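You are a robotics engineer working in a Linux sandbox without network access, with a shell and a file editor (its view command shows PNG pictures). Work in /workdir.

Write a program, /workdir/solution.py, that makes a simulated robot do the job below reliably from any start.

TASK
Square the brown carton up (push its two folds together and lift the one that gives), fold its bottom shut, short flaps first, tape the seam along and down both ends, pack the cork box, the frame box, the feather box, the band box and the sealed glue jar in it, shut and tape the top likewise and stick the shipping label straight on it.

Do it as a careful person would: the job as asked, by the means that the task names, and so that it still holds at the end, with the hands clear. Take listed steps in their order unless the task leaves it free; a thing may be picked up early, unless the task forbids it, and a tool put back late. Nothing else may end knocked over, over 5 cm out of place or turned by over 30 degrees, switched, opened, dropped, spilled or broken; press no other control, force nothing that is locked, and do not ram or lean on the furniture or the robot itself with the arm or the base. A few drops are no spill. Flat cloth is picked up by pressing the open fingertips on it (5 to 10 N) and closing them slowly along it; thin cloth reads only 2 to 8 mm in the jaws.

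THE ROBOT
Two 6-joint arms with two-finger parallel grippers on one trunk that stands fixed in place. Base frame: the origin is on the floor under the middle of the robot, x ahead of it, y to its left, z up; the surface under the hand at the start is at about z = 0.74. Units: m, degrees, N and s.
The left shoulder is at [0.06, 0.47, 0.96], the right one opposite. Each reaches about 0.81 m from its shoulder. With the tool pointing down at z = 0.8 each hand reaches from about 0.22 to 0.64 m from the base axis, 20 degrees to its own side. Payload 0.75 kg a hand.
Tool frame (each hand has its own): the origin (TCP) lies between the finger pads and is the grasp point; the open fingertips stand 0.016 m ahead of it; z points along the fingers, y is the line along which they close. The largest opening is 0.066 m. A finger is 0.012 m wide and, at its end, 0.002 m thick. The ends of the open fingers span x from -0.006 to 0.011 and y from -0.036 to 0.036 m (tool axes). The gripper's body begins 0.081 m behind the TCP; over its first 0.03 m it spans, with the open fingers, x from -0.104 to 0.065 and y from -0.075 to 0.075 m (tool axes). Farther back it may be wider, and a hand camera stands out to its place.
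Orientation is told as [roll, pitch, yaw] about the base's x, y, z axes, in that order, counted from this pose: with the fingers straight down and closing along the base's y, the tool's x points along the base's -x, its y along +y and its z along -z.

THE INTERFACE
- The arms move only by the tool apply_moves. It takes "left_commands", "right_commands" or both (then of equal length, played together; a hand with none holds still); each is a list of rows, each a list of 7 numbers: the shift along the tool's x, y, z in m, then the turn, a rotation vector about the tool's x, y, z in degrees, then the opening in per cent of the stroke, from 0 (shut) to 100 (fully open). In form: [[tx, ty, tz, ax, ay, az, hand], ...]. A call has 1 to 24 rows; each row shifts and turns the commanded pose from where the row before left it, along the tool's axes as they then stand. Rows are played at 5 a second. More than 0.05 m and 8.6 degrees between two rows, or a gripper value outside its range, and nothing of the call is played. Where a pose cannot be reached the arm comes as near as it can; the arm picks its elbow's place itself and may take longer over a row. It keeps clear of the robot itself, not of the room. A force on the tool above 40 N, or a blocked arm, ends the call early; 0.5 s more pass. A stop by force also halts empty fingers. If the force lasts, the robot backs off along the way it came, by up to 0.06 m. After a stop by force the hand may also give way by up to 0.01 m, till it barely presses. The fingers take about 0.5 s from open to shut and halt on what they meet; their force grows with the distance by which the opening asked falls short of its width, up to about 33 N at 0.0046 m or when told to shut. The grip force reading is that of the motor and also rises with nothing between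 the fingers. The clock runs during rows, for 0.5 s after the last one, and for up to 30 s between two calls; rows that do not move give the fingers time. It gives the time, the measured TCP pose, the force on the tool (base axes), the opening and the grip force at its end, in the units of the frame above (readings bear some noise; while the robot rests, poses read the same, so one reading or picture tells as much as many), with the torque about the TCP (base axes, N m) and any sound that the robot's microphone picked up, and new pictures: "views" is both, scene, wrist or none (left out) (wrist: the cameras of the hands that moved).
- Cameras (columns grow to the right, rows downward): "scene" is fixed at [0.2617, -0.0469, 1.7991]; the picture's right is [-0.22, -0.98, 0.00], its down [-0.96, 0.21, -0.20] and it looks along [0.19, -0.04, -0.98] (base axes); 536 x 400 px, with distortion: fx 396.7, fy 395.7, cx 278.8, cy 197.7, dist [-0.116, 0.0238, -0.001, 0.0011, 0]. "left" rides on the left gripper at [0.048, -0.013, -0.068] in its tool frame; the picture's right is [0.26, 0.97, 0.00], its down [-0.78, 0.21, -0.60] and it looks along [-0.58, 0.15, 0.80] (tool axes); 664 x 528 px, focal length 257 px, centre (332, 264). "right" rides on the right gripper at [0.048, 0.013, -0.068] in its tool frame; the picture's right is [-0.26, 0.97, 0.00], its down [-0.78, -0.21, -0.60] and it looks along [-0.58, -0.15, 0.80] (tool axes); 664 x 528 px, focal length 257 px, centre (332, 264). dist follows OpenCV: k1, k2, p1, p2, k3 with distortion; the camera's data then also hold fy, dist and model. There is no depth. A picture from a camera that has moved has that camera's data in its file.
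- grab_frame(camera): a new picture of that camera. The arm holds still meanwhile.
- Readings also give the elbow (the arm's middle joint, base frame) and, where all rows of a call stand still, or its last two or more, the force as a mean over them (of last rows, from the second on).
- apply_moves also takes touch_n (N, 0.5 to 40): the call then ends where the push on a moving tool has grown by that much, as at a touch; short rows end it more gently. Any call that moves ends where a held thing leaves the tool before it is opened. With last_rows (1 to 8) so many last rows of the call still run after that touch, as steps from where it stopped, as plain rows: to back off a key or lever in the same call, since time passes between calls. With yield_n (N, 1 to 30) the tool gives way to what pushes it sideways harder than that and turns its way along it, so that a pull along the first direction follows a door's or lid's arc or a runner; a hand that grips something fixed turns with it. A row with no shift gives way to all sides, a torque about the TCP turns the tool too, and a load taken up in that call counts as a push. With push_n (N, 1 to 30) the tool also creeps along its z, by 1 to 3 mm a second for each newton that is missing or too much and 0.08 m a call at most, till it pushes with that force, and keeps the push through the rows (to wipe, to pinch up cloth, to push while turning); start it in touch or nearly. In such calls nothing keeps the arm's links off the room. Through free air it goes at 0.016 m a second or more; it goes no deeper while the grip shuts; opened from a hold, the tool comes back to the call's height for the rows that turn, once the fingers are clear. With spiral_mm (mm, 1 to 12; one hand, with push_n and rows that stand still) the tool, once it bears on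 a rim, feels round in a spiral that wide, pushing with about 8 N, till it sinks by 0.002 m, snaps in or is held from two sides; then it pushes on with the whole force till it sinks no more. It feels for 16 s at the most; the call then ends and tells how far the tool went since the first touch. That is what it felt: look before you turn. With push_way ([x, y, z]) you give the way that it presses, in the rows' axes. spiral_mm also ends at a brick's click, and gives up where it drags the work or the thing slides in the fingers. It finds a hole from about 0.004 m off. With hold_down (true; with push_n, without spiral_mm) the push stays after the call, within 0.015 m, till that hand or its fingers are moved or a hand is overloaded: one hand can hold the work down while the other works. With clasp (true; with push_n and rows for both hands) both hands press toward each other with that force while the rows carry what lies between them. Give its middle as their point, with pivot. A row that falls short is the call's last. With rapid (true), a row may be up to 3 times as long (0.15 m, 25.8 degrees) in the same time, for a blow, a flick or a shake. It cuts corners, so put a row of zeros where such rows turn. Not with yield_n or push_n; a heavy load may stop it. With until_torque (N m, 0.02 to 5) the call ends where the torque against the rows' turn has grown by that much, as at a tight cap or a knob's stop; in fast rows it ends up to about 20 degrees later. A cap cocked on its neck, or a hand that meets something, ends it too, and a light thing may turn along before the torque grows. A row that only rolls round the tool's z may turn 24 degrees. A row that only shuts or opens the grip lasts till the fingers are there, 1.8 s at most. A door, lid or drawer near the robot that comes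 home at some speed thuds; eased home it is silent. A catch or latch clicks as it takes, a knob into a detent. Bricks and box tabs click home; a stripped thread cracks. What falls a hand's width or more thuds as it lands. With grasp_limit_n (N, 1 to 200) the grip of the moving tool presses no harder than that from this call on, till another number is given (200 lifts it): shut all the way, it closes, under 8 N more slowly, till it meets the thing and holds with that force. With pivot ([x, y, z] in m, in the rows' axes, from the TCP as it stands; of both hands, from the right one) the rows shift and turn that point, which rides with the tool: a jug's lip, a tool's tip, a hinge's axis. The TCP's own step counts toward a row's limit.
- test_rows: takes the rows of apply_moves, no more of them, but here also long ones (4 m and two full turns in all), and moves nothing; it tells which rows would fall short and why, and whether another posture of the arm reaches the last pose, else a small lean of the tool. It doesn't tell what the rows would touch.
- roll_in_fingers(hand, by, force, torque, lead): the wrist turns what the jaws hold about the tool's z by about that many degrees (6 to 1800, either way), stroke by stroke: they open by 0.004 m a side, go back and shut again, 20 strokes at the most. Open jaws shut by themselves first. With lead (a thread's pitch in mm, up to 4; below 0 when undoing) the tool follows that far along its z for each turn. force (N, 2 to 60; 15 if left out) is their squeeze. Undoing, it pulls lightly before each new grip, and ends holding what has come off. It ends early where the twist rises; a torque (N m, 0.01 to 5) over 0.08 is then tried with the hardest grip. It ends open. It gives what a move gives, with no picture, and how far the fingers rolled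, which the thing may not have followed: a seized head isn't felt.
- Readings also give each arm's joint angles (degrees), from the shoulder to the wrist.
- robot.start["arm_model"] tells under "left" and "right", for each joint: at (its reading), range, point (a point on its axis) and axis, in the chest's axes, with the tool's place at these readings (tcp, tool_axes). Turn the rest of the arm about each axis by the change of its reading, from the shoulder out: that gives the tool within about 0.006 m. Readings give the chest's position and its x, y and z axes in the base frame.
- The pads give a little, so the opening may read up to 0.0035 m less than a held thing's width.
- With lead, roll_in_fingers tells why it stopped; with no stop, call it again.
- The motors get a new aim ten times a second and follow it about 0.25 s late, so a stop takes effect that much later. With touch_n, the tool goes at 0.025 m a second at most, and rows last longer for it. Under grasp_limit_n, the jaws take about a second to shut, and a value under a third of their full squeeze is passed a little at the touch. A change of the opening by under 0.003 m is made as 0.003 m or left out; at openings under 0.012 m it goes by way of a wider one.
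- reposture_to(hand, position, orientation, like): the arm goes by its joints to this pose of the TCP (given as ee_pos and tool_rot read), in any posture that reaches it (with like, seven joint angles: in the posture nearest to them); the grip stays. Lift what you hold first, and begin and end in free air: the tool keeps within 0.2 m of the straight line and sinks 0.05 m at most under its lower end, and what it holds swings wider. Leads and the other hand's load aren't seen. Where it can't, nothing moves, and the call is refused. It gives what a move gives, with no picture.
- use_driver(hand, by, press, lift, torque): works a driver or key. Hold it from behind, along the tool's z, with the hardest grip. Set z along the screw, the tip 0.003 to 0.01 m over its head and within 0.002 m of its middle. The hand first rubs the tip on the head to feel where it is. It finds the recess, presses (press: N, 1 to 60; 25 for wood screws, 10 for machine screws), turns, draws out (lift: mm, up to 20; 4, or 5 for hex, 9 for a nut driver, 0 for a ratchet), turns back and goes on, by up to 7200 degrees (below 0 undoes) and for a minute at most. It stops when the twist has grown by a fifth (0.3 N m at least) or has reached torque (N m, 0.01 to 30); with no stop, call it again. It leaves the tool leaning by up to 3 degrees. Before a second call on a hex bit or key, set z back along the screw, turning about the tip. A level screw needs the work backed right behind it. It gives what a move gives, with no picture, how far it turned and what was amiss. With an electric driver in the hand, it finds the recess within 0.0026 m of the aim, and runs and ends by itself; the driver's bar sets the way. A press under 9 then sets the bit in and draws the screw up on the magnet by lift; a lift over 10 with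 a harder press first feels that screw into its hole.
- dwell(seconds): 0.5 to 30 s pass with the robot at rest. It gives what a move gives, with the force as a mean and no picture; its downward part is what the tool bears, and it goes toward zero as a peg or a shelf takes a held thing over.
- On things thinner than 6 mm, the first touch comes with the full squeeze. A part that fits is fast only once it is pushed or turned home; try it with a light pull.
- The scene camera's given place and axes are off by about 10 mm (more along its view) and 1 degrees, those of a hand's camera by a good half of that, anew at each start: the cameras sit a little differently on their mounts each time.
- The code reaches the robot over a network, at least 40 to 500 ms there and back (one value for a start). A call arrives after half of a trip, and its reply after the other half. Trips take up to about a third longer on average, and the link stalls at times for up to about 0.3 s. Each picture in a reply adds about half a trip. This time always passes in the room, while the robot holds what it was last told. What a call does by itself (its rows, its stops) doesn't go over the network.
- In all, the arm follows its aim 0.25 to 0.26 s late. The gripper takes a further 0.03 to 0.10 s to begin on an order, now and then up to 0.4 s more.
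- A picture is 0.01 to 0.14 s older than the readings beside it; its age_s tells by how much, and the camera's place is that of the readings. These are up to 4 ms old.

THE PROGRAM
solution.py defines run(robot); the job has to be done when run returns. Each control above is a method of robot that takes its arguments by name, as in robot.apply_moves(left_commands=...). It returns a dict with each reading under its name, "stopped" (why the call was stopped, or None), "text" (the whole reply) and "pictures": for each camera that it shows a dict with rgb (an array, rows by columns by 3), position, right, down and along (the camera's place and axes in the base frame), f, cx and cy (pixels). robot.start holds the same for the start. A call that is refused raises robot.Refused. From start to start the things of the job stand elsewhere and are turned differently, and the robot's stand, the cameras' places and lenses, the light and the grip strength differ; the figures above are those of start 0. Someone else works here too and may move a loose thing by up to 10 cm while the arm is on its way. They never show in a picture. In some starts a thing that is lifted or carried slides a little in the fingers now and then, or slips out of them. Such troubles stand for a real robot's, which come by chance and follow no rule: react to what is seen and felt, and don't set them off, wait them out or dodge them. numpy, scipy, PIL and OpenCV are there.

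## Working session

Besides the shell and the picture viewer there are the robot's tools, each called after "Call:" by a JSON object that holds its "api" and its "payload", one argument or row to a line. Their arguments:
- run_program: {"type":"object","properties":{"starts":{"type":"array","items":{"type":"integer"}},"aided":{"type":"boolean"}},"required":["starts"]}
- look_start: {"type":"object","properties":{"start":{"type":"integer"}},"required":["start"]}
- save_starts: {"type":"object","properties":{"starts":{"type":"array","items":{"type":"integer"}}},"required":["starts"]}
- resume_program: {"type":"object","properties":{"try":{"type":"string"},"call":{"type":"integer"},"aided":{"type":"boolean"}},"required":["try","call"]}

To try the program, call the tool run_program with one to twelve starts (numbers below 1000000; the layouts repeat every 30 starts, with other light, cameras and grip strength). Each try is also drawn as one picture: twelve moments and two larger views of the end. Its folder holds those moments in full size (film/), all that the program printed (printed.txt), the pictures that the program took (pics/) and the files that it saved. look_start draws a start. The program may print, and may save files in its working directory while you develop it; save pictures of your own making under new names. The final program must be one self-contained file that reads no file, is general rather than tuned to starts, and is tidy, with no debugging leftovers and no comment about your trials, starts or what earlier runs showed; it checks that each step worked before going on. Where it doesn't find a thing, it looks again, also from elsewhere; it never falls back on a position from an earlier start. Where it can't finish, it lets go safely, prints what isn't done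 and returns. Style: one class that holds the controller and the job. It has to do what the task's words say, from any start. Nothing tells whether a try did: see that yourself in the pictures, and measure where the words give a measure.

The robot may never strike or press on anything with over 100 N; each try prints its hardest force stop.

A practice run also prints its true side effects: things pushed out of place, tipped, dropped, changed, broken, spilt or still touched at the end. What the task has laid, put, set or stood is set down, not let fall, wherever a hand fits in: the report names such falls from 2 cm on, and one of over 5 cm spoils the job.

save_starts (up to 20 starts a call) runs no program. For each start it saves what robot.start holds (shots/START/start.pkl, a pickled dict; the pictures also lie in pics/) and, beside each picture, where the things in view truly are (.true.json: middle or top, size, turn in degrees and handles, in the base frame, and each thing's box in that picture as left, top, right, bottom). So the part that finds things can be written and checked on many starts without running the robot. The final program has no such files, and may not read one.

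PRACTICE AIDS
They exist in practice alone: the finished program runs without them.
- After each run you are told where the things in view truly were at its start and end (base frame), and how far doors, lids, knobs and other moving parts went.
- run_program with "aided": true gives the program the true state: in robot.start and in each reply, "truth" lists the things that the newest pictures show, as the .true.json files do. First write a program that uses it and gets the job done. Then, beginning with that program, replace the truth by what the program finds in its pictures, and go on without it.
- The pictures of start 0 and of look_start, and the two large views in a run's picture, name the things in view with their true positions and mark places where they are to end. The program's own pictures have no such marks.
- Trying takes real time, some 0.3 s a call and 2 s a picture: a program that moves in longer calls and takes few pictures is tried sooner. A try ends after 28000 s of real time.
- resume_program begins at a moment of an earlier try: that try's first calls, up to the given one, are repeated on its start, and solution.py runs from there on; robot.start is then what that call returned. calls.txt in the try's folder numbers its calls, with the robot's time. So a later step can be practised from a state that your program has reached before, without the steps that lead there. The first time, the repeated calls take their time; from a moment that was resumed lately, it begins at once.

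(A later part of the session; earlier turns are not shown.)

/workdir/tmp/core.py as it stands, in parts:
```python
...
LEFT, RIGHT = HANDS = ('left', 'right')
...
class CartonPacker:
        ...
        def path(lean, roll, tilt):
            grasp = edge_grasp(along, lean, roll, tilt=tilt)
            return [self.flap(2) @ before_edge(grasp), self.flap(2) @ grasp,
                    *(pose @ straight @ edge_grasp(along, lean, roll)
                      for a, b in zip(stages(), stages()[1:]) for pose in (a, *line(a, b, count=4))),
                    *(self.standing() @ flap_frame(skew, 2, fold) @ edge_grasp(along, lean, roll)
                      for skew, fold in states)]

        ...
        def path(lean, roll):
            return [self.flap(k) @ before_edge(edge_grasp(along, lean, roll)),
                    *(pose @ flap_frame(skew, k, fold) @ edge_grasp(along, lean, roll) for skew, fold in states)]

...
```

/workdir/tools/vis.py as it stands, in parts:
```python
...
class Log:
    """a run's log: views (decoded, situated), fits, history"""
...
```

```bash
cd /workdir && grep -h -o 'hand out of reach.*' runs/088_*/printed.txt | cut -c50-170 | sort | uniq -c; cat > tools/q.py <<'EOF'
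"""q.py run first last hand: joints, aims and notes"""
import sys; sys.path.insert(0,'/workdir/tools')
from vis import *
L=Log(sys.argv[1]); h=dict(l=LEFT,r=RIGHT)[sys.argv[4]]
for n,r,aim,st in L.H:
    if int(sys.argv[2])<=n<=int(sys.argv[3]) and h+'_ee_pos' in r:
        print(n,'/'.join(s for s in st if s not in('call','send','play','run','attempt'))[-28:],np.int32(np.array(r[h+'_ee_pos'])*1e3),np.int32(np.delete(r[h+'_joint angles'],2)),'aim',np.int32(aim[h]),'F',np.int32(r[h+'_ft_force']),*re.findall(r'\(row.*|stopped in row \d+',r['text']))
EOF
python3 tools/q.py 088_start1 108 112 r; python3 tools/q.py 088_start1 159 165 r; python3 tools/q.py 088_start2 130 133 r; python3 tools/q.py 088_start6 112 118 r;  python3 tools/q.py 088_start3 219 222 l
```

```text
      1 an: row 1 (row 1: the arm would meet the robot's body; short by 0.009 m and 4.0 degrees) stops so far: 1, the hardest at 
      1 an: row 3 (row 3: the arm would meet the robot's body; short by 0.005 m and 0.0 degrees) stops so far: 1, the hardest at 
      2 an: row 5 (row 5: the arm would meet the robot's body; short by 0.003 m and 3.0 degrees)
      1 an: row 5 (row 5: the arm would meet the robot's body; short by 0.004 m and 3.0 degrees)
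      1 an: row 6 (row 6: the arm would meet the robot's body; short by 0.007 m and 7.0 degrees)
108 open_carton/slide_flat/press [ 395 -183  770] [ 39  32 101   3  41 -15] aim [ 40  33 101   1  41 -14] F [-1  0 18]
109 dule>/open_carton/slide_flat [ 389 -183  769] [ 40  32 102   2  40   0] aim [41 35 97 -4 45 56] F [6 9 5]
110 dule>/open_carton/slide_flat [ 406 -184  769] [39 34 99  1 42 14] aim [41 35 97 -4 45 56] F [ -7 -11  16]
111 dule>/open_carton/slide_flat [ 394 -180  769] [ 41  33 101  -1  42  32] aim [41 35 97 -4 45 56] F [4 8 5]
112 dule>/open_carton/slide_flat [ 403 -184  770] [40 34 97 -1 46 42] aim [41 35 97 -4 45 56] F [3 2 2] stopped in row 24
159 lift_fold/see/see/look/look [ 232 -355  837] [ 13 -13 158  42  32 171] aim [ 13 -14 158  41  32 171] F [2 0 3]
160 en_carton/lift_fold/touch/go [ 235 -354  802] [ 15  -2 159  58  22 156] aim [ 17   1 159  68  19 146] F [ 1 -1  2] (row 3: the arm would meet the robot's body; short by 0.005 m and 0.0 degrees)
161 dule>/let_go_safely/withdraw [ 235 -354  802] [ 15  -2 159  58  22 156] aim [ 15  -2 159  56  23 156] F [0 0 2]
162 t_go_safely/park/move/travel [ 235 -354  802] [ 15  -2 159  58  22 156] aim [ 15  -2 159  56  23 156] F [ 1 -1  2]
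163 t_go_safely/park/move/travel [ 235 -354  802] [ 15  -2 159  58  22 156] aim [ 15  -2 159  56  23 156] F [0 0 2]
164 ule>/let_go_safely/reposture [ 235 -354  802] [ 15  -2 159  58  22 156] aim [ 15  -2 159  56  23 156] F [0 0 2]
165 t_go_safely/park/move/travel [ 235 -354  802] [ 15  -2 159  58  22 156] aim [-28 -15 109   0  87 -28] F [ 1 -1  2] (row 1: the arm would meet the robot's body; short by 0.009 m and 4.0 degrees)
130 n/make_room/park/move/travel [ 297 -597 1042] [-29 -15 109   1  88 -30] aim [-28 -16 108   0  87 -28] F [ 4 -2  0]
132 carton/lift_fold/move/travel [ 298 -426  892] [-22  -7 145  49  60  77] aim [-19  -5 160  69  47 123] F [0 0 2]
133 carton/lift_fold/move/travel [ 284 -407  870] [-21  -5 152  59  54  97] aim [-19  -5 160  69  47 123] F [0 0 3] (row 6: the arm would meet the robot's body; short by 0.007 m and 7.0 degrees)
112 room/<genexpr>/ferry/pick/go [606 -99 756] [ 39  60  57 -35  35  58] aim [ 41  60  56 -38  32  58] F [-8 -6  4]
113 om/<genexpr>/ferry/pick/grip [608 -99 758] [ 39  60  57 -36  35  60] aim [ 41  60  56 -38  32  58] F [-4 -2  3]
114 genexpr>/ferry/pick/go_by/go [ 604 -102  811] [ 39  54  57 -31  40  54] aim [ 41  54  57 -33  37  52] F [ 0  0 -3]
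115 nexpr>/ferry/put/move/travel [420  53 829] [ 62  46  70 -39  34  63] aim [ 62  47  70 -39  32  61] F [0 9 9]
116 rry/put/check_grip/look/look [419  53 829] [ 62  46  70 -39  34  63] aim [ 62  47  70 -39  32  61] F [1 8 8]
117 _room/<genexpr>/ferry/put/go [419  56 824] [ 61  49  63 -27  41  52] aim [ 60  55  60 -23  39  46] F [0 3 6] stopped in row 5
118 t_go_safely/park/move/travel [419  55 824] [ 61  49  64 -28  40  52] aim [ 62  49  63 -29  38  51] F [-1  3  6]
219 /fold_short_flap/move/travel [ 239  -87 1007] [ 68  32  56  11  69 -64] aim [ 68  30  56  10  71 -63] F [-2 10 -3]
220 short_flap/see/see/look/look [ 239  -87 1007] [ 68  32  56  11  69 -64] aim [ 68  30  56  10  71 -63] F [-4  9 -2]
221 _short_flaps/fold_short_flap [ 266 -116  962] [ 66  43  45  13  70 -67] aim [ 65  41  45  11  71 -66] F [-11  14   0]
222 _short_flaps/fold_short_flap [ 294 -122  950] [ 64  42  50  16  60 -73] aim [ 63  45  53  14  60 -72] F [-6 11 -1] stopped in row 16
```

```bash
cd /workdir; ls; wc -l src/*.py; cat src/00_head.py src/10_geom.py
```

```text
__pycache__
exp
old
pics
runs
shots
solution.py
src
start0
tmp
tools
    26 src/00_head.py
   154 src/10_geom.py
   189 src/20_shapes.py
   142 src/30_image.py
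   343 src/40_motion.py
   247 src/50_vision.py
   138 src/60_goods.py
   159 src/70_setup.py
   139 src/72_stand.py
   214 src/74_shut.py
   134 src/76_pack.py
   102 src/78_label.py
    60 src/90_run.py
    92 src/dev.py
  2139 total
"""Squares a flat carton up, tapes its bottom, packs it, tapes its top and labels it.

Lengths are in metres, angles in degrees, forces in newtons; poses are 4 x 4 matrices in the base frame.
"""
import functools
import itertools
import re

import cv2
import numpy as np
from scipy import sparse
from scipy.sparse.csgraph import connected_components
from scipy.spatial.transform import Rotation

LEFT, RIGHT = HANDS = ('left', 'right')
SIDE, OTHER = {LEFT: 1, RIGHT: -1}, {LEFT: RIGHT, RIGHT: LEFT}
X, Y, Z = np.eye(3)

# The arms.
UPPER_ARM, FOREARM, HAND, ELBOW_OFFSET = 0.30585, 0.3, 0.1997, 11.228
LIMITS = np.array([[-175, -104, 2, -175, -105, -175], [175, 70, 178, 175, 126, 175]])
STIFFNESS = np.array([3.3, 4.6, 6.0, 1.1, 3.0, 0.35])  # N m per degree
STROKE = 0.066
FINGER_SPHERES = 20
FINGERTIP = np.array([0.004, 0.0, 0.016])


def vec(*values):
    return np.array(values, float)


def norm(v, **options):
    return np.linalg.norm(v, axis=-1, **options)


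def unit(v):
    return v / np.maximum(norm(v, keepdims=True), 1e-12)


def sin(angle):
    return np.sin(np.radians(angle))


def cos(angle):
    return np.cos(np.radians(angle))


def atan(y, x):
    return np.degrees(np.arctan2(y, x))


def wrap(angle, period=360):
    return (angle + period / 2) % period - period / 2


def heading(angle):
    return vec(cos(angle), sin(angle), 0)


def turn(axis, angle):
    """Pose (or stack of poses) turned about a unit axis."""
    cross = np.zeros((4, 4))
    cross[:3, :3] = [[0, -axis[2], axis[1]], [axis[2], 0, -axis[0]], [-axis[1], axis[0], 0]]
    angle = np.asarray(angle, float)[..., None, None]
    return np.eye(4) + sin(angle) * cross + (1 - cos(angle)) * (cross @ cross)


def shift(offset):
    pose = np.eye(4)
    pose[:3, 3] = offset
    return pose


def motion(step):
    """Pose from a shift and a rotation vector."""
    pose = shift(step[:3])
    pose[:3, :3] = Rotation.from_rotvec(step[3:6], degrees=True).as_matrix()
    return pose


def between(start, end):
    """Shift and rotation vector that lead from one pose to another, in the first one's axes."""
    change = np.linalg.solve(start, end)
    return np.r_[change[:3, 3], Rotation.from_matrix(change[:3, :3]).as_rotvec(degrees=True)]


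def apply(pose, points):
    return np.asarray(points) @ pose[:3, :3].T + pose[:3, 3]


def axes(z, y, origin=(0, 0, 0)):
    """Pose with the given z axis and its y axis as near to the given one as it can be."""
    z = unit(z)
    y = unit(y - z * (y @ z))
    pose = shift(origin)
    pose[:3, :3] = np.column_stack([np.cross(y, z), y, z])
    return pose


def bearing(way):
    return atan(way[1], way[0])


def pointing(azimuth, slope, roll=0.0):
    """A tool that points that way and that far down; without roll its fingers close level."""
    return turn(Z, azimuth) @ turn(Y, 90 + slope) @ turn(Z, roll)


def tip_at(point, attitude, beside=0.0):
    """Tool pose that puts the fingertips' middle, or a place `beside` it in the tool's axes, at a point."""
    return shift(point) @ attitude @ shift(-FINGERTIP - beside)


def raised(pose, height):
    return shift(height * Z) @ pose


def line(start, end, pace=0.03, swing=7.0, count=None):
    """Evenly spaced poses after `start`, up to `end`."""
    step = between(start, end)
    count = count or max(1, int(np.ceil(max(norm(step[:3]) / pace, norm(step[3:]) / swing))))
    return [start @ motion(step * k / count) for k in range(1, count + 1)]


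def eased(start, path):
    """The path with its last step drawn out, so that the hand comes to rest gently."""
    before = path[-2] if len(path) > 1 else start
    step = between(before, path[-1])
    if norm(step[:3]) < 0.008 and norm(step[3:]) < 2:
        return list(path)
    return [*path[:-1], before @ motion(0.6 * step), before @ motion(0.9 * step), path[-1]]


def shoulder(hand):
    return vec(0.06, 0.47 * SIDE[hand], 0.96)


def forward(hand, q):
    """Tool pose, elbow and wrist at joint angles (or a stack of them)."""
    q1, q2, q3, q4, q5, q6 = np.moveaxis(q, -1, 0)
    sense = -SIDE[hand]
    waist = turn(Z, sense * q1)
    elbow = shoulder(hand) + (waist @ turn(Y, q2 + ELBOW_OFFSET))[..., :3, 2] * UPPER_ARM
    forearm = waist @ turn(Y, q2 + q3 - 90)
    wrist = elbow + forearm[..., :3, 0] * FOREARM
    tool = forearm @ turn(X, sense * q4) @ turn(Y, q5) @ turn(X, sense * q6) @ turn(Y, 90)
    tool[..., :3, 3] = wrist + tool[..., :3, 2] * HAND
    return tool, elbow, wrist


def inverse(hand, tool, bend):
    """Joint angles for tool poses, with the wrist bent down (1) or up (-1); NaN where out of reach."""
    sense = -SIDE[hand]
    arm = tool[..., :3, 3] - tool[..., :3, 2] * HAND - shoulder(hand)
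    span = norm(arm)
    span = np.where((span < UPPER_ARM + FOREARM) & (span > 0.05), span, np.nan)
    waist = atan(arm[..., 1], arm[..., 0])
    rise = np.degrees(np.arccos((UPPER_ARM ** 2 + span ** 2 - FOREARM ** 2) / (2 * UPPER_ARM * span)))
    inner = np.degrees(np.arccos((UPPER_ARM ** 2 + FOREARM ** 2 - span ** 2) / (2 * UPPER_ARM * FOREARM)))
    q2 = atan(norm(arm[..., :2]), arm[..., 2]) - rise - ELBOW_OFFSET
    q3 = 180 - inner + ELBOW_OFFSET
    m = turn(Y, 90 - q2 - q3) @ turn(Z, -waist) @ tool @ turn(Y, -90)
    q4 = atan(bend * m[..., 1, 0], -bend * m[..., 2, 0])
    q5 = bend * np.degrees(np.arccos(np.clip(m[..., 0, 0], -1, 1)))
    q6 = atan(bend * m[..., 0, 1], bend * m[..., 0, 2])
    return np.stack([sense * waist, q2, q3, sense * q4, q5, sense * q6], -1)


def leeway(q):
    """How far postures are from the joints' ends and from a straight elbow or wrist, roughly in degrees."""
    ends = np.minimum(q - LIMITS[0], LIMITS[1] - q).min(-1)
    return np.nan_to_num(np.minimum(ends, np.minimum(0.7 * (q[..., 2] - 22), 1.5 * np.abs(q[..., 4]) - 8)), nan=-99)


def jacobian(hand, q):
    """Shift (m) and turn (rad) of the tool for each radian of each joint."""
    tool, nudged = forward(hand, q)[0], forward(hand, q + 0.01 * np.eye(6))[0]
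    spin = nudged[:, :3, :3] @ tool[:3, :3].T
    return np.c_[nudged[:, :3, 3] - tool[:3, 3], spin[:, 2, 1], spin[:, 0, 2], spin[:, 1, 0]].T / np.radians(0.01)
```

```bash
cd /workdir; cat src/20_shapes.py src/30_image.py
```

```text
def block(centre, size):
    """A box, as the matrix that maps the cube from -1 to 1 onto it."""
    return shift(centre) @ np.diag([*np.divide(size, 2), 1])


def drum(centre, radius, height, count=8):
    """An upright cylinder made of boxes."""
    slab = block((0, 0, 0), (2 * radius, 2 * radius * np.tan(np.pi / 2 / count), height))
    return shift(centre) @ turn(Z, np.arange(count) * 180 / count) @ slab


def edge_points(boxes, spacing):
    """Points along the edges of boxes: for each its box, its place in the cube and its edge's axis."""
    index, places, along = [], [], []
    for k, axis in itertools.product(range(len(boxes)), range(3)):
        count = int(np.ceil(2 * norm(boxes[k, :3, axis]) / spacing))
        grid = np.meshgrid((2 * np.arange(count) + 1) / count - 1, (-1, 1), (-1, 1))
        places.append(np.roll(np.reshape(grid, (3, -1)).T, axis, 1))
        index += [k] * 4 * count
        along += [axis] * 4 * count
    return np.array(index), np.c_[np.vstack(places), np.ones(len(index))], np.array(along)


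def on_boxes(boxes, index, places):
    return np.einsum('nij,nj->ni', boxes[index, :3], places)


def wireframe(boxes, spacing=0.025):
    """Evenly thinned points on the edges of boxes."""
    points = on_boxes(boxes, *edge_points(boxes, spacing / 3)[:2])
    points = points[np.argsort(-norm(points - points.mean(0)))]
    return points[np.unique(np.round(points / spacing), axis=0, return_index=True)[1]]


def distance(points, boxes):
    """Signed distance of each point from each box."""
    half = np.linalg.norm(boxes[:, :3, :3], axis=1)
    ways = boxes[:, :3, :3] / half[:, None]
    local = np.tensordot(points, ways, (-1, 1)) - np.einsum('ki,kij->kj', boxes[:, :3, 3], ways)
    beyond = np.abs(local) - half
    return norm(np.maximum(beyond, 0)) + np.minimum(beyond.max(-1), 0)


def cast(origin, rays, boxes):
    """How far each ray runs, in its own lengths, till it meets one of the boxes."""
    back = np.linalg.inv(boxes)
    start = back[:, :3, :3] @ origin + back[:, :3, 3]
    way = np.tensordot(rays, back[:, :3, :3], (-1, 2)) + 1e-12
    enter, leave = ((-np.sign(way) - start) / way).max(-1), ((np.sign(way) - start) / way).min(-1)
    return np.where((enter < leave) & (enter > 0), enter, np.inf).min(-1)


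def hand_spheres(opening):
    """Spheres (x, y, z, radius) that fill the fingers, their rail, the cameras and the wrist."""
    finger = [(0.004, 0.004, 0.0, 0.009), (-0.009, 0.007, -0.001, 0.011), (-0.024, 0.01, -0.003, 0.015),
              (-0.044, 0.013, -0.008, 0.02), (-0.064, 0.013, -0.006, 0.01)]
    spheres = [(x, side * (opening / 2 + r), z, r) for z, r, *xs in finger for x in xs for side in (1, -1)]
    spheres += [(x, y, -0.092, 0.016) for y in np.linspace(-0.06, 0.06, 7) for x in (-0.01, 0.01)]
    spheres += [(0.05, 0, -0.082, 0.02), (-0.05, 0, -0.13, 0.018)]
    spheres += [(x, y, z, 0.02) for x, z in ((-0.1, -0.115), (-0.08, -0.128), (-0.105, -0.135))
                for y in (-0.008, 0.008)]
    return np.array(spheres + [(-0.008, 0, z, 0.036) for z in (-0.125, -0.16, -0.2)])


def arm_spheres(hand, q, carried):
    """Centres and radii of spheres round an arm and what it carries, for a stack of postures."""
    tool, elbow, wrist = forward(hand, q)
    centres = carried[:, :3] @ np.swapaxes(tool[:, :3, :3], 1, 2) + tool[:, None, :3, 3]
    links = [np.linspace(wrist, elbow, 8, axis=1), np.linspace(elbow, shoulder(hand), 6, axis=1)]
    return np.concatenate([centres, *links], 1), np.r_[carried[:, 3], np.full(14, 0.04)]


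# Colours as ranges of hue, saturation and value, once the picture is balanced on the table's green.
TABLE_GREEN = vec(0.3825, 0.5, 0.435)
COLOURS = {
    'table': ((115, 175), (0.13, 0.34), (0.12, 9)),
    'card': ((25, 52), (0.27, 1), (0.1, 9)),
    'tape': ((22, 41), (0.54, 1), (0.1, 9)),
    'red': ((-15, 15), (0.35, 1), (0.1, 9)),
    'yellow': ((42, 62), (0.42, 1), (0.1, 9)),
    'green': ((120, 160), (0.35, 1), (0.08, 9)),
    'blue': ((200, 230), (0.36, 1), (0.1, 9)),
    'white': ((-180, 360), (-1, 0.12), (0.36, 9)),
}

# The things of the job, each in its own frame.
CARTON, GUN, LABEL, FEEDER = 'carton', 'tape gun', 'shipping label', 'label feeder'
CORKS, FRAMES, FEATHERS, BANDS, JAR = 'cork box', 'frame box', 'feather box', 'band box', 'glue jar'
GOODS = {CORKS: ('blue', vec(0.084, 0.055, 0.027)), FRAMES: ('green', vec(0.095, 0.042, 0.04)),
         FEATHERS: ('yellow', vec(0.09, 0.05, 0.03)), BANDS: ('red', vec(0.06, 0.045, 0.029)),
         JAR: ('white', vec(0.044, 0.044, 0.038))}
SHAPES = {name: {colour: block((0, 0, 0), size)[None]} for name, (colour, size) in GOODS.items()}
SHAPES[JAR] = {'white': drum((0, 0, 0), 0.022, 0.038)}
SHAPES[LABEL] = {'white': block((0, 0, 0), (0.114, 0.076, 0.0004))[None]}
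SHAPES[FEEDER] = {None: block((0.027, 0, -0.0385), (0.118, 0.12, 0.074))[None]}
# The gun's origin is the middle of its roller; x runs from the handle to the roller, y toward the roll.
SHAPES[GUN] = {
    'tape': drum((-0.107, 0.0595, 0), 0.0537, 0.049, 14),
    'red': np.array([block((-0.2305, 0.0315, 0), (0.129, 0.022, 0.028)),
                     block((-0.2305, 0.0315, 0), (0.129, 0.019, 0.031)),
                     *drum((-0.107, 0.0595, 0.024), 0.0367, 0.002, 10)]),
    None: np.array([block((-0.03, 0.01, 0), (0.085, 0.045, 0.05))]),
}
RESTING = {GUN: 0.029, LABEL: 0.075, CARTON: 0.006, **{name: size[2] / 2 for name, (_, size) in GOODS.items()}}
ROLLER = 0.0125
GUN_GRASP = shift((-0.186, 0.0315, -0.009)) @ pointing(0, 50, 180)

# The carton's x runs along its length and its z toward the end that is being worked on.
LENGTH, WIDTH, BOARD, FLAP = 0.21, 0.15, 0.0035, 0.0755
LONG_HINGE, SHORT_HINGE = 0.0505, 0.047
END, FACE = LENGTH / 2 + BOARD, LONG_HINGE + BOARD / 2
# The flaps that each hand works on.
LONG_FLAP, SHORT_FLAP = {LEFT: 0, RIGHT: 2}, {LEFT: 1, RIGHT: 3}

# Where both arms reach all sides of the carton.
WORK_SPOT, WORK_YAW = vec(0.39, -0.13), 143
# Where the right hand reaches into it both ways round, and each thing's place in it: x, y, layer and yaw.
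PACKING_SPOT, PACKING_YAW = vec(0.38, -0.19), 100
SLOTS = {CORKS: (-0.032, -0.027, 0, 90), FEATHERS: (0.03, -0.025, 0, 90), BANDS: (-0.033, 0.046, 0, 0),
         JAR: (0.024, 0.047, 0, 0), FRAMES: (0, -0.022, 0.029, 90)}
# Azimuth, slope and roll with which the left hand fits between the table and the opening carton.
PIN_HOLDS = ((-15, 42, 70), (-25, 39, 60), (-30, 36, 50))


def wall_frame(skew, k):
    """The middle of a wall, with x along it and y inward; `skew` is the angle between the walls."""
    middle = (1 if k in (1, 2) else -1) * (LENGTH * X if k % 2 else WIDTH * heading(skew)) / 2
    return shift(middle) @ turn(Z, 180 * (k // 2) + skew * (k % 2)) @ shift(-BOARD / 2 * Y)


def flap_frame(skew, k, fold, end=1):
    """The middle of a flap's hinge, turned inward with the flap."""
    return wall_frame(skew, k) @ shift(end * (SHORT_HINGE if k % 2 else LONG_HINGE) * Z) @ turn(X, -end * fold)


def carton_panels(bends):
    """Walls and flaps; `bends` holds the angle between the walls, then the four upper and four lower folds."""
    panels = []
    for k, (span, hinge) in enumerate([(LENGTH, LONG_HINGE), (WIDTH, SHORT_HINGE)] * 2):
        panels.append(wall_frame(bends[0], k) @ block((0, 0, 0), (span, BOARD, 2 * hinge)))
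        for end, fold in ((1, bends[1 + k]), (-1, bends[5 + k])):
            panels.append(flap_frame(bends[0], k, fold, end) @ block(end * FLAP / 2 * Z, (span - 0.004, BOARD, FLAP)))
    return np.array(panels)


def edge_grasp(along, lean, roll, depth=0.03, tilt=0.0):
    """The tool on a flap's free edge, in the flap's frame; it leans along the flap and tilts outward from it."""
    return tip_at((along, 0, FLAP - depth), turn(X, tilt) @ turn(Y, 180 + lean) @ turn(Z, roll))


def before_edge(grasp):
    """Where the tool waits before it takes a flap."""
    tip = apply(grasp, FINGERTIP)
    return shift((tip[0], 0, FLAP + 0.016)) @ turn(X, 57 * grasp[1, 2]) @ shift(-tip) @ grasp


def label_grasp(swing, side):
    """The tool on the label's free end, swung round in the plane of the pads."""
    return tip_at((-0.045, 0, 0), pointing(0, 25, 90 * side) @ turn(Y, swing * side))


def drooping_label():
    """The label as it hangs from the fingers."""
    strips, end = [], shift(-0.045 * X) @ turn(Y, 25) @ shift(-0.012 * X)
    for bend in (0, 12, 6, 2):
        end = end @ turn(Y, bend) @ shift(0.0285 * X)
        strips.append(end @ block(-0.014 * X, (0.029, 0.076, 0.0004)))
    return np.array(strips)


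# The ways of the label's held end, off the feeder and on to the carton.
PEELING = ((0, 0, 0.006), (-0.02, 0, 0.012), (-0.04, 0, 0.03), (-0.06, 0, 0.11))
LAYING = ((0.023, 0, 0.1), (0.023, 0, 0.064), (0.012, 0, 0.045), (0.004, 0, 0.025), (0.001, 0, 0.012))

CELL = 0.005
GRID = np.stack(np.meshgrid(np.arange(0.15, 0.85, CELL), np.arange(-0.8, 0.55, CELL), 0, indexing='ij'), -1)[:, :, 0]
CORNERS = np.array(list(itertools.product((-1, 1), repeat=3)))
# How far a thing may be from where it is thought to be: shift, turn, then the carton's bends.
ON_TABLE = (0.03, 0.03, 0, 0, 0, 15)
LYING = (0.03, 0.03, 0.01, 0, 0, 15, 15, *[3] * 8)
STANDING = (0.03, 0.03, 0.001, 0, 0, 10, 3, *[8] * 4)
INSIDE = (0.01, 0.01, 0.003, 3, 5, 10)
HANGING = (0.02, 0.02, 0.01, 4, 4, 8, 15, *[3] * 8)


def first(items):
    return items[0]


def project(view, points):
    """Pixels of points in a view; NaN for those well outside its field."""
    local = (points - view['pose'][:3, 3]) @ view['pose'][:3, :3]
    flat = local[..., :2] / np.where(local[..., 2:] > 0.01, local[..., 2:], np.nan)
    x, y = flat[..., 0], flat[..., 1]
    k1, k2, p1, p2, k3 = view['lens']
    r = np.where(x * x + y * y < 4, x * x + y * y, np.nan)
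    gain = 1 + r * (k1 + r * (k2 + r * k3))
    bent = np.stack([x * gain + 2 * p1 * x * y + p2 * (r + 2 * x * x),
                     y * gain + 2 * p2 * x * y + p1 * (r + 2 * y * y)], -1)
    return bent * view['matrix'].diagonal()[:2] + view['matrix'][:2, 2]


def unproject(view, pixels):
    """Points at unit depth, in the camera's axes, for pixels."""
    flat = cv2.undistortPoints(np.asarray(pixels, float).reshape(-1, 1, 2), view['matrix'], view['lens'])[:, 0]
    return np.c_[flat, np.ones(len(flat))]


def sample(image, pixels):
    """An image's values at a 2-D array of pixels."""
    return cv2.remap(image, np.nan_to_num(pixels).astype(np.float32), None, cv2.INTER_LINEAR,
                     borderMode=cv2.BORDER_REPLICATE)


def hsv(view):
    """A view's hues (with red at 0, not at 360), saturations and values."""
    balanced = cv2.GaussianBlur((view['rgb'] * view['gains']).astype(np.float32), (0, 0), 0.6)
    image = cv2.cvtColor(balanced, cv2.COLOR_RGB2HSV)
    image[..., 0] = (image[..., 0] + 60) % 360 - 60
    return image


def tinted(view, colour):
    """How surely each pixel has a colour, from 0 to 1."""
    if colour not in view:
        image, (low, high) = hsv(view), np.array(COLOURS[colour], np.float32).T
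        inside = np.minimum(image - low, high - image) / np.float32([4, 0.04, 0.04])
        view[colour] = np.clip(inside.min(-1) + 0.5, 0, 1)
    return view[colour]


def in_sight(view, points, screens):
    """Which points lie in the picture with neither an arm nor one of the boxes `screens` before them."""
    pixels, eye = project(view, points), view['pose'][:3, 3]
    seen = ((pixels > 3) & (pixels < np.subtract(view['rgb'].shape[1::-1], 4))).all(-1)
    centres, radii = view['arms']
    rays = points[seen] - eye
    along = unit(rays) @ (centres - eye).T
    hidden = (along > 0) & (along < norm(rays)[:, None]) & (norm(centres - eye) ** 2 - along ** 2 < radii ** 2)
    seen[seen] = ~hidden.any(1) & (cast(eye, rays, screens) > 1 - 0.003 / norm(rays))
    return seen


def outline(view, boxes, samples, screens):
    """Those edge points that lie on the boxes' visible outline: indices, pixels and outward normals."""
    index, places, along = samples
    points, eye = on_boxes(boxes, index, places), view['pose'][:3, 3]
    chosen = np.flatnonzero(in_sight(view, points, screens))
    points, ways = points[chosen], unit(boxes[index[chosen], :3, along[chosen]])
    across = unit(np.cross(points - eye, ways)) * 0.0002
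    free, free_behind = (np.isinf(cast(eye, points + sign * across - eye, boxes)) for sign in (1, -1))
    pixels = project(view, points)
    normals = unit((project(view, points + 0.0002 * ways) - pixels)[:, ::-1] * (1, -1))
    outward = np.sign(((project(view, points + across) - pixels) * normals).sum(1)) * np.where(free, 1, -1)
    keep = free != free_behind
    return chosen[keep], pixels[keep], (normals * outward[:, None])[keep]


def nearest_edges(view, colour, pixels, normals, reach):
    """How far along each normal the patch of a colour ends, in pixels, and how clear that end is."""
    steps = np.arange(-reach - 3, reach + 3.1, 0.5)
    track = pixels[:, None] + steps[:, None] * normals[:, None]
    rgb = sample(view['rgb'], track).astype(np.float32)
    member = cv2.blur(sample(tinted(view, colour), track), (3, 1))
    slope = norm(rgb[:, 2:] - rgb[:, :-2])
    contrast = np.minimum(norm(rgb[:, 9:-3] - rgb[:, 3:-9]) / 15, 1)
    clarity = member[:, 3:-9] * (1 - 0.7 * member[:, 9:-3]) * contrast
    best = np.argmax(clarity * np.exp(-0.7 * (steps[6:-6] / reach) ** 2), 1)
    rows, window = np.arange(len(best)), best[:, None] + 6 + np.arange(-4, 5)
    weights = slope[rows[:, None], window - 1] ** 4 + 1e-6
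    return (weights * steps[window]).sum(1) / weights.sum(1), clarity[rows, best]


def top_view(views, colour, height, screens):
    """How surely each cell of GRID has a colour at a height, over the views that see it."""
    points = GRID + height * Z
    seen = [in_sight(view, points.reshape(-1, 3), screens).reshape(GRID.shape[:2]) for view in views]
    votes = [sample(tinted(view, colour), project(view, points)) for view in views]
    return np.sum(np.multiply(seen, votes), 0) / np.maximum(np.sum(seen, 0), 1)


def footprint(boxes, radius=64):
    """The cells that boxes cover, seen from above, round the origin in the middle."""
    image = np.zeros((2 * radius + 1,) * 2, np.float32)
    for box in boxes:
        cv2.fillConvexPoly(image, cv2.convexHull(np.int32(apply(box, CORNERS)[:, 1::-1] / CELL + radius + 0.5)), 1)
    return image


def feature_tracks(views):
    """Features seen in three or more views: the view, the track and the ray of each sighting."""
    spots, looks, links = [], [], []
    for view in views:
        detector = cv2.SIFT_create(1500, contrastThreshold=0.02, enable_precise_upscale=True)
        keys, look = detector.detectAndCompute(cv2.cvtColor(view['rgb'], cv2.COLOR_RGB2GRAY), None)
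        spots.append(unproject(view, [key.pt for key in keys]))
        looks.append(np.sqrt(look / look.sum(1, keepdims=True)))
    first = np.cumsum([0] + [len(s) for s in spots])
    for i, j in itertools.combinations(range(len(views)), 2):
        likeness = looks[i] @ looks[j].T
        match, rows = likeness.argmax(1), np.arange(len(likeness))
        best = likeness[rows, match]
        mutual = best >= likeness.max(0)[match]
        likeness[rows, match] = 0
        pairs = rows[mutual & (1 - best < 0.56 * (1 - likeness.max(1))) & (norm(spots[i] - spots[j][match]) > 0.01)]
        if len(pairs) >= 15:
            _, fits = cv2.findEssentialMat(spots[i][pairs, :2], spots[j][match[pairs], :2], np.eye(3),
                                           cv2.RANSAC, 0.999, 0.004)
            if fits is not None and fits.sum() >= 15:
                pairs = pairs[fits[:, 0] > 0]
                links.append([first[i] + pairs, first[j] + match[pairs]])
    if len(links) < len(views):
        raise RuntimeError('the cameras see too little to check their places')
    ends = np.hstack(links)
    track = connected_components(sparse.coo_matrix((np.ones(ends.shape[1]), ends), (first[-1],) * 2))[1]
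    seen_in = np.repeat(np.arange(len(views)), np.diff(first))
    counts = sparse.coo_matrix((np.ones(len(track)), (track, seen_in))).toarray()
    keep = ((counts.sum(1) >= 3) & (counts.max(1) == 1))[track]
    return seen_in[keep], np.unique(track[keep], return_inverse=True)[1], unit(np.vstack(spots))[keep]


def triangulate(cameras, track, rays, weights):
    """The tracks' points, and for each sighting its miss (rad) and its distance."""
    gather = sparse.csr_matrix((weights, (track, np.arange(len(track)))))
    eyes, ways = cameras[:, :3, 3], np.einsum('nij,nj->ni', cameras[:, :3, :3], rays)
    across = np.eye(3) - 0.99999 * ways[:, :, None] * ways[:, None]
    pull = gather @ np.einsum('nij,nj->ni', across, eyes + ways)
    points = np.linalg.solve((gather @ across.reshape(-1, 9)).reshape(-1, 3, 3), pull[..., None])[..., 0]
    return points, unit(points[track] - eyes) - ways, norm(points[track] - eyes)
```

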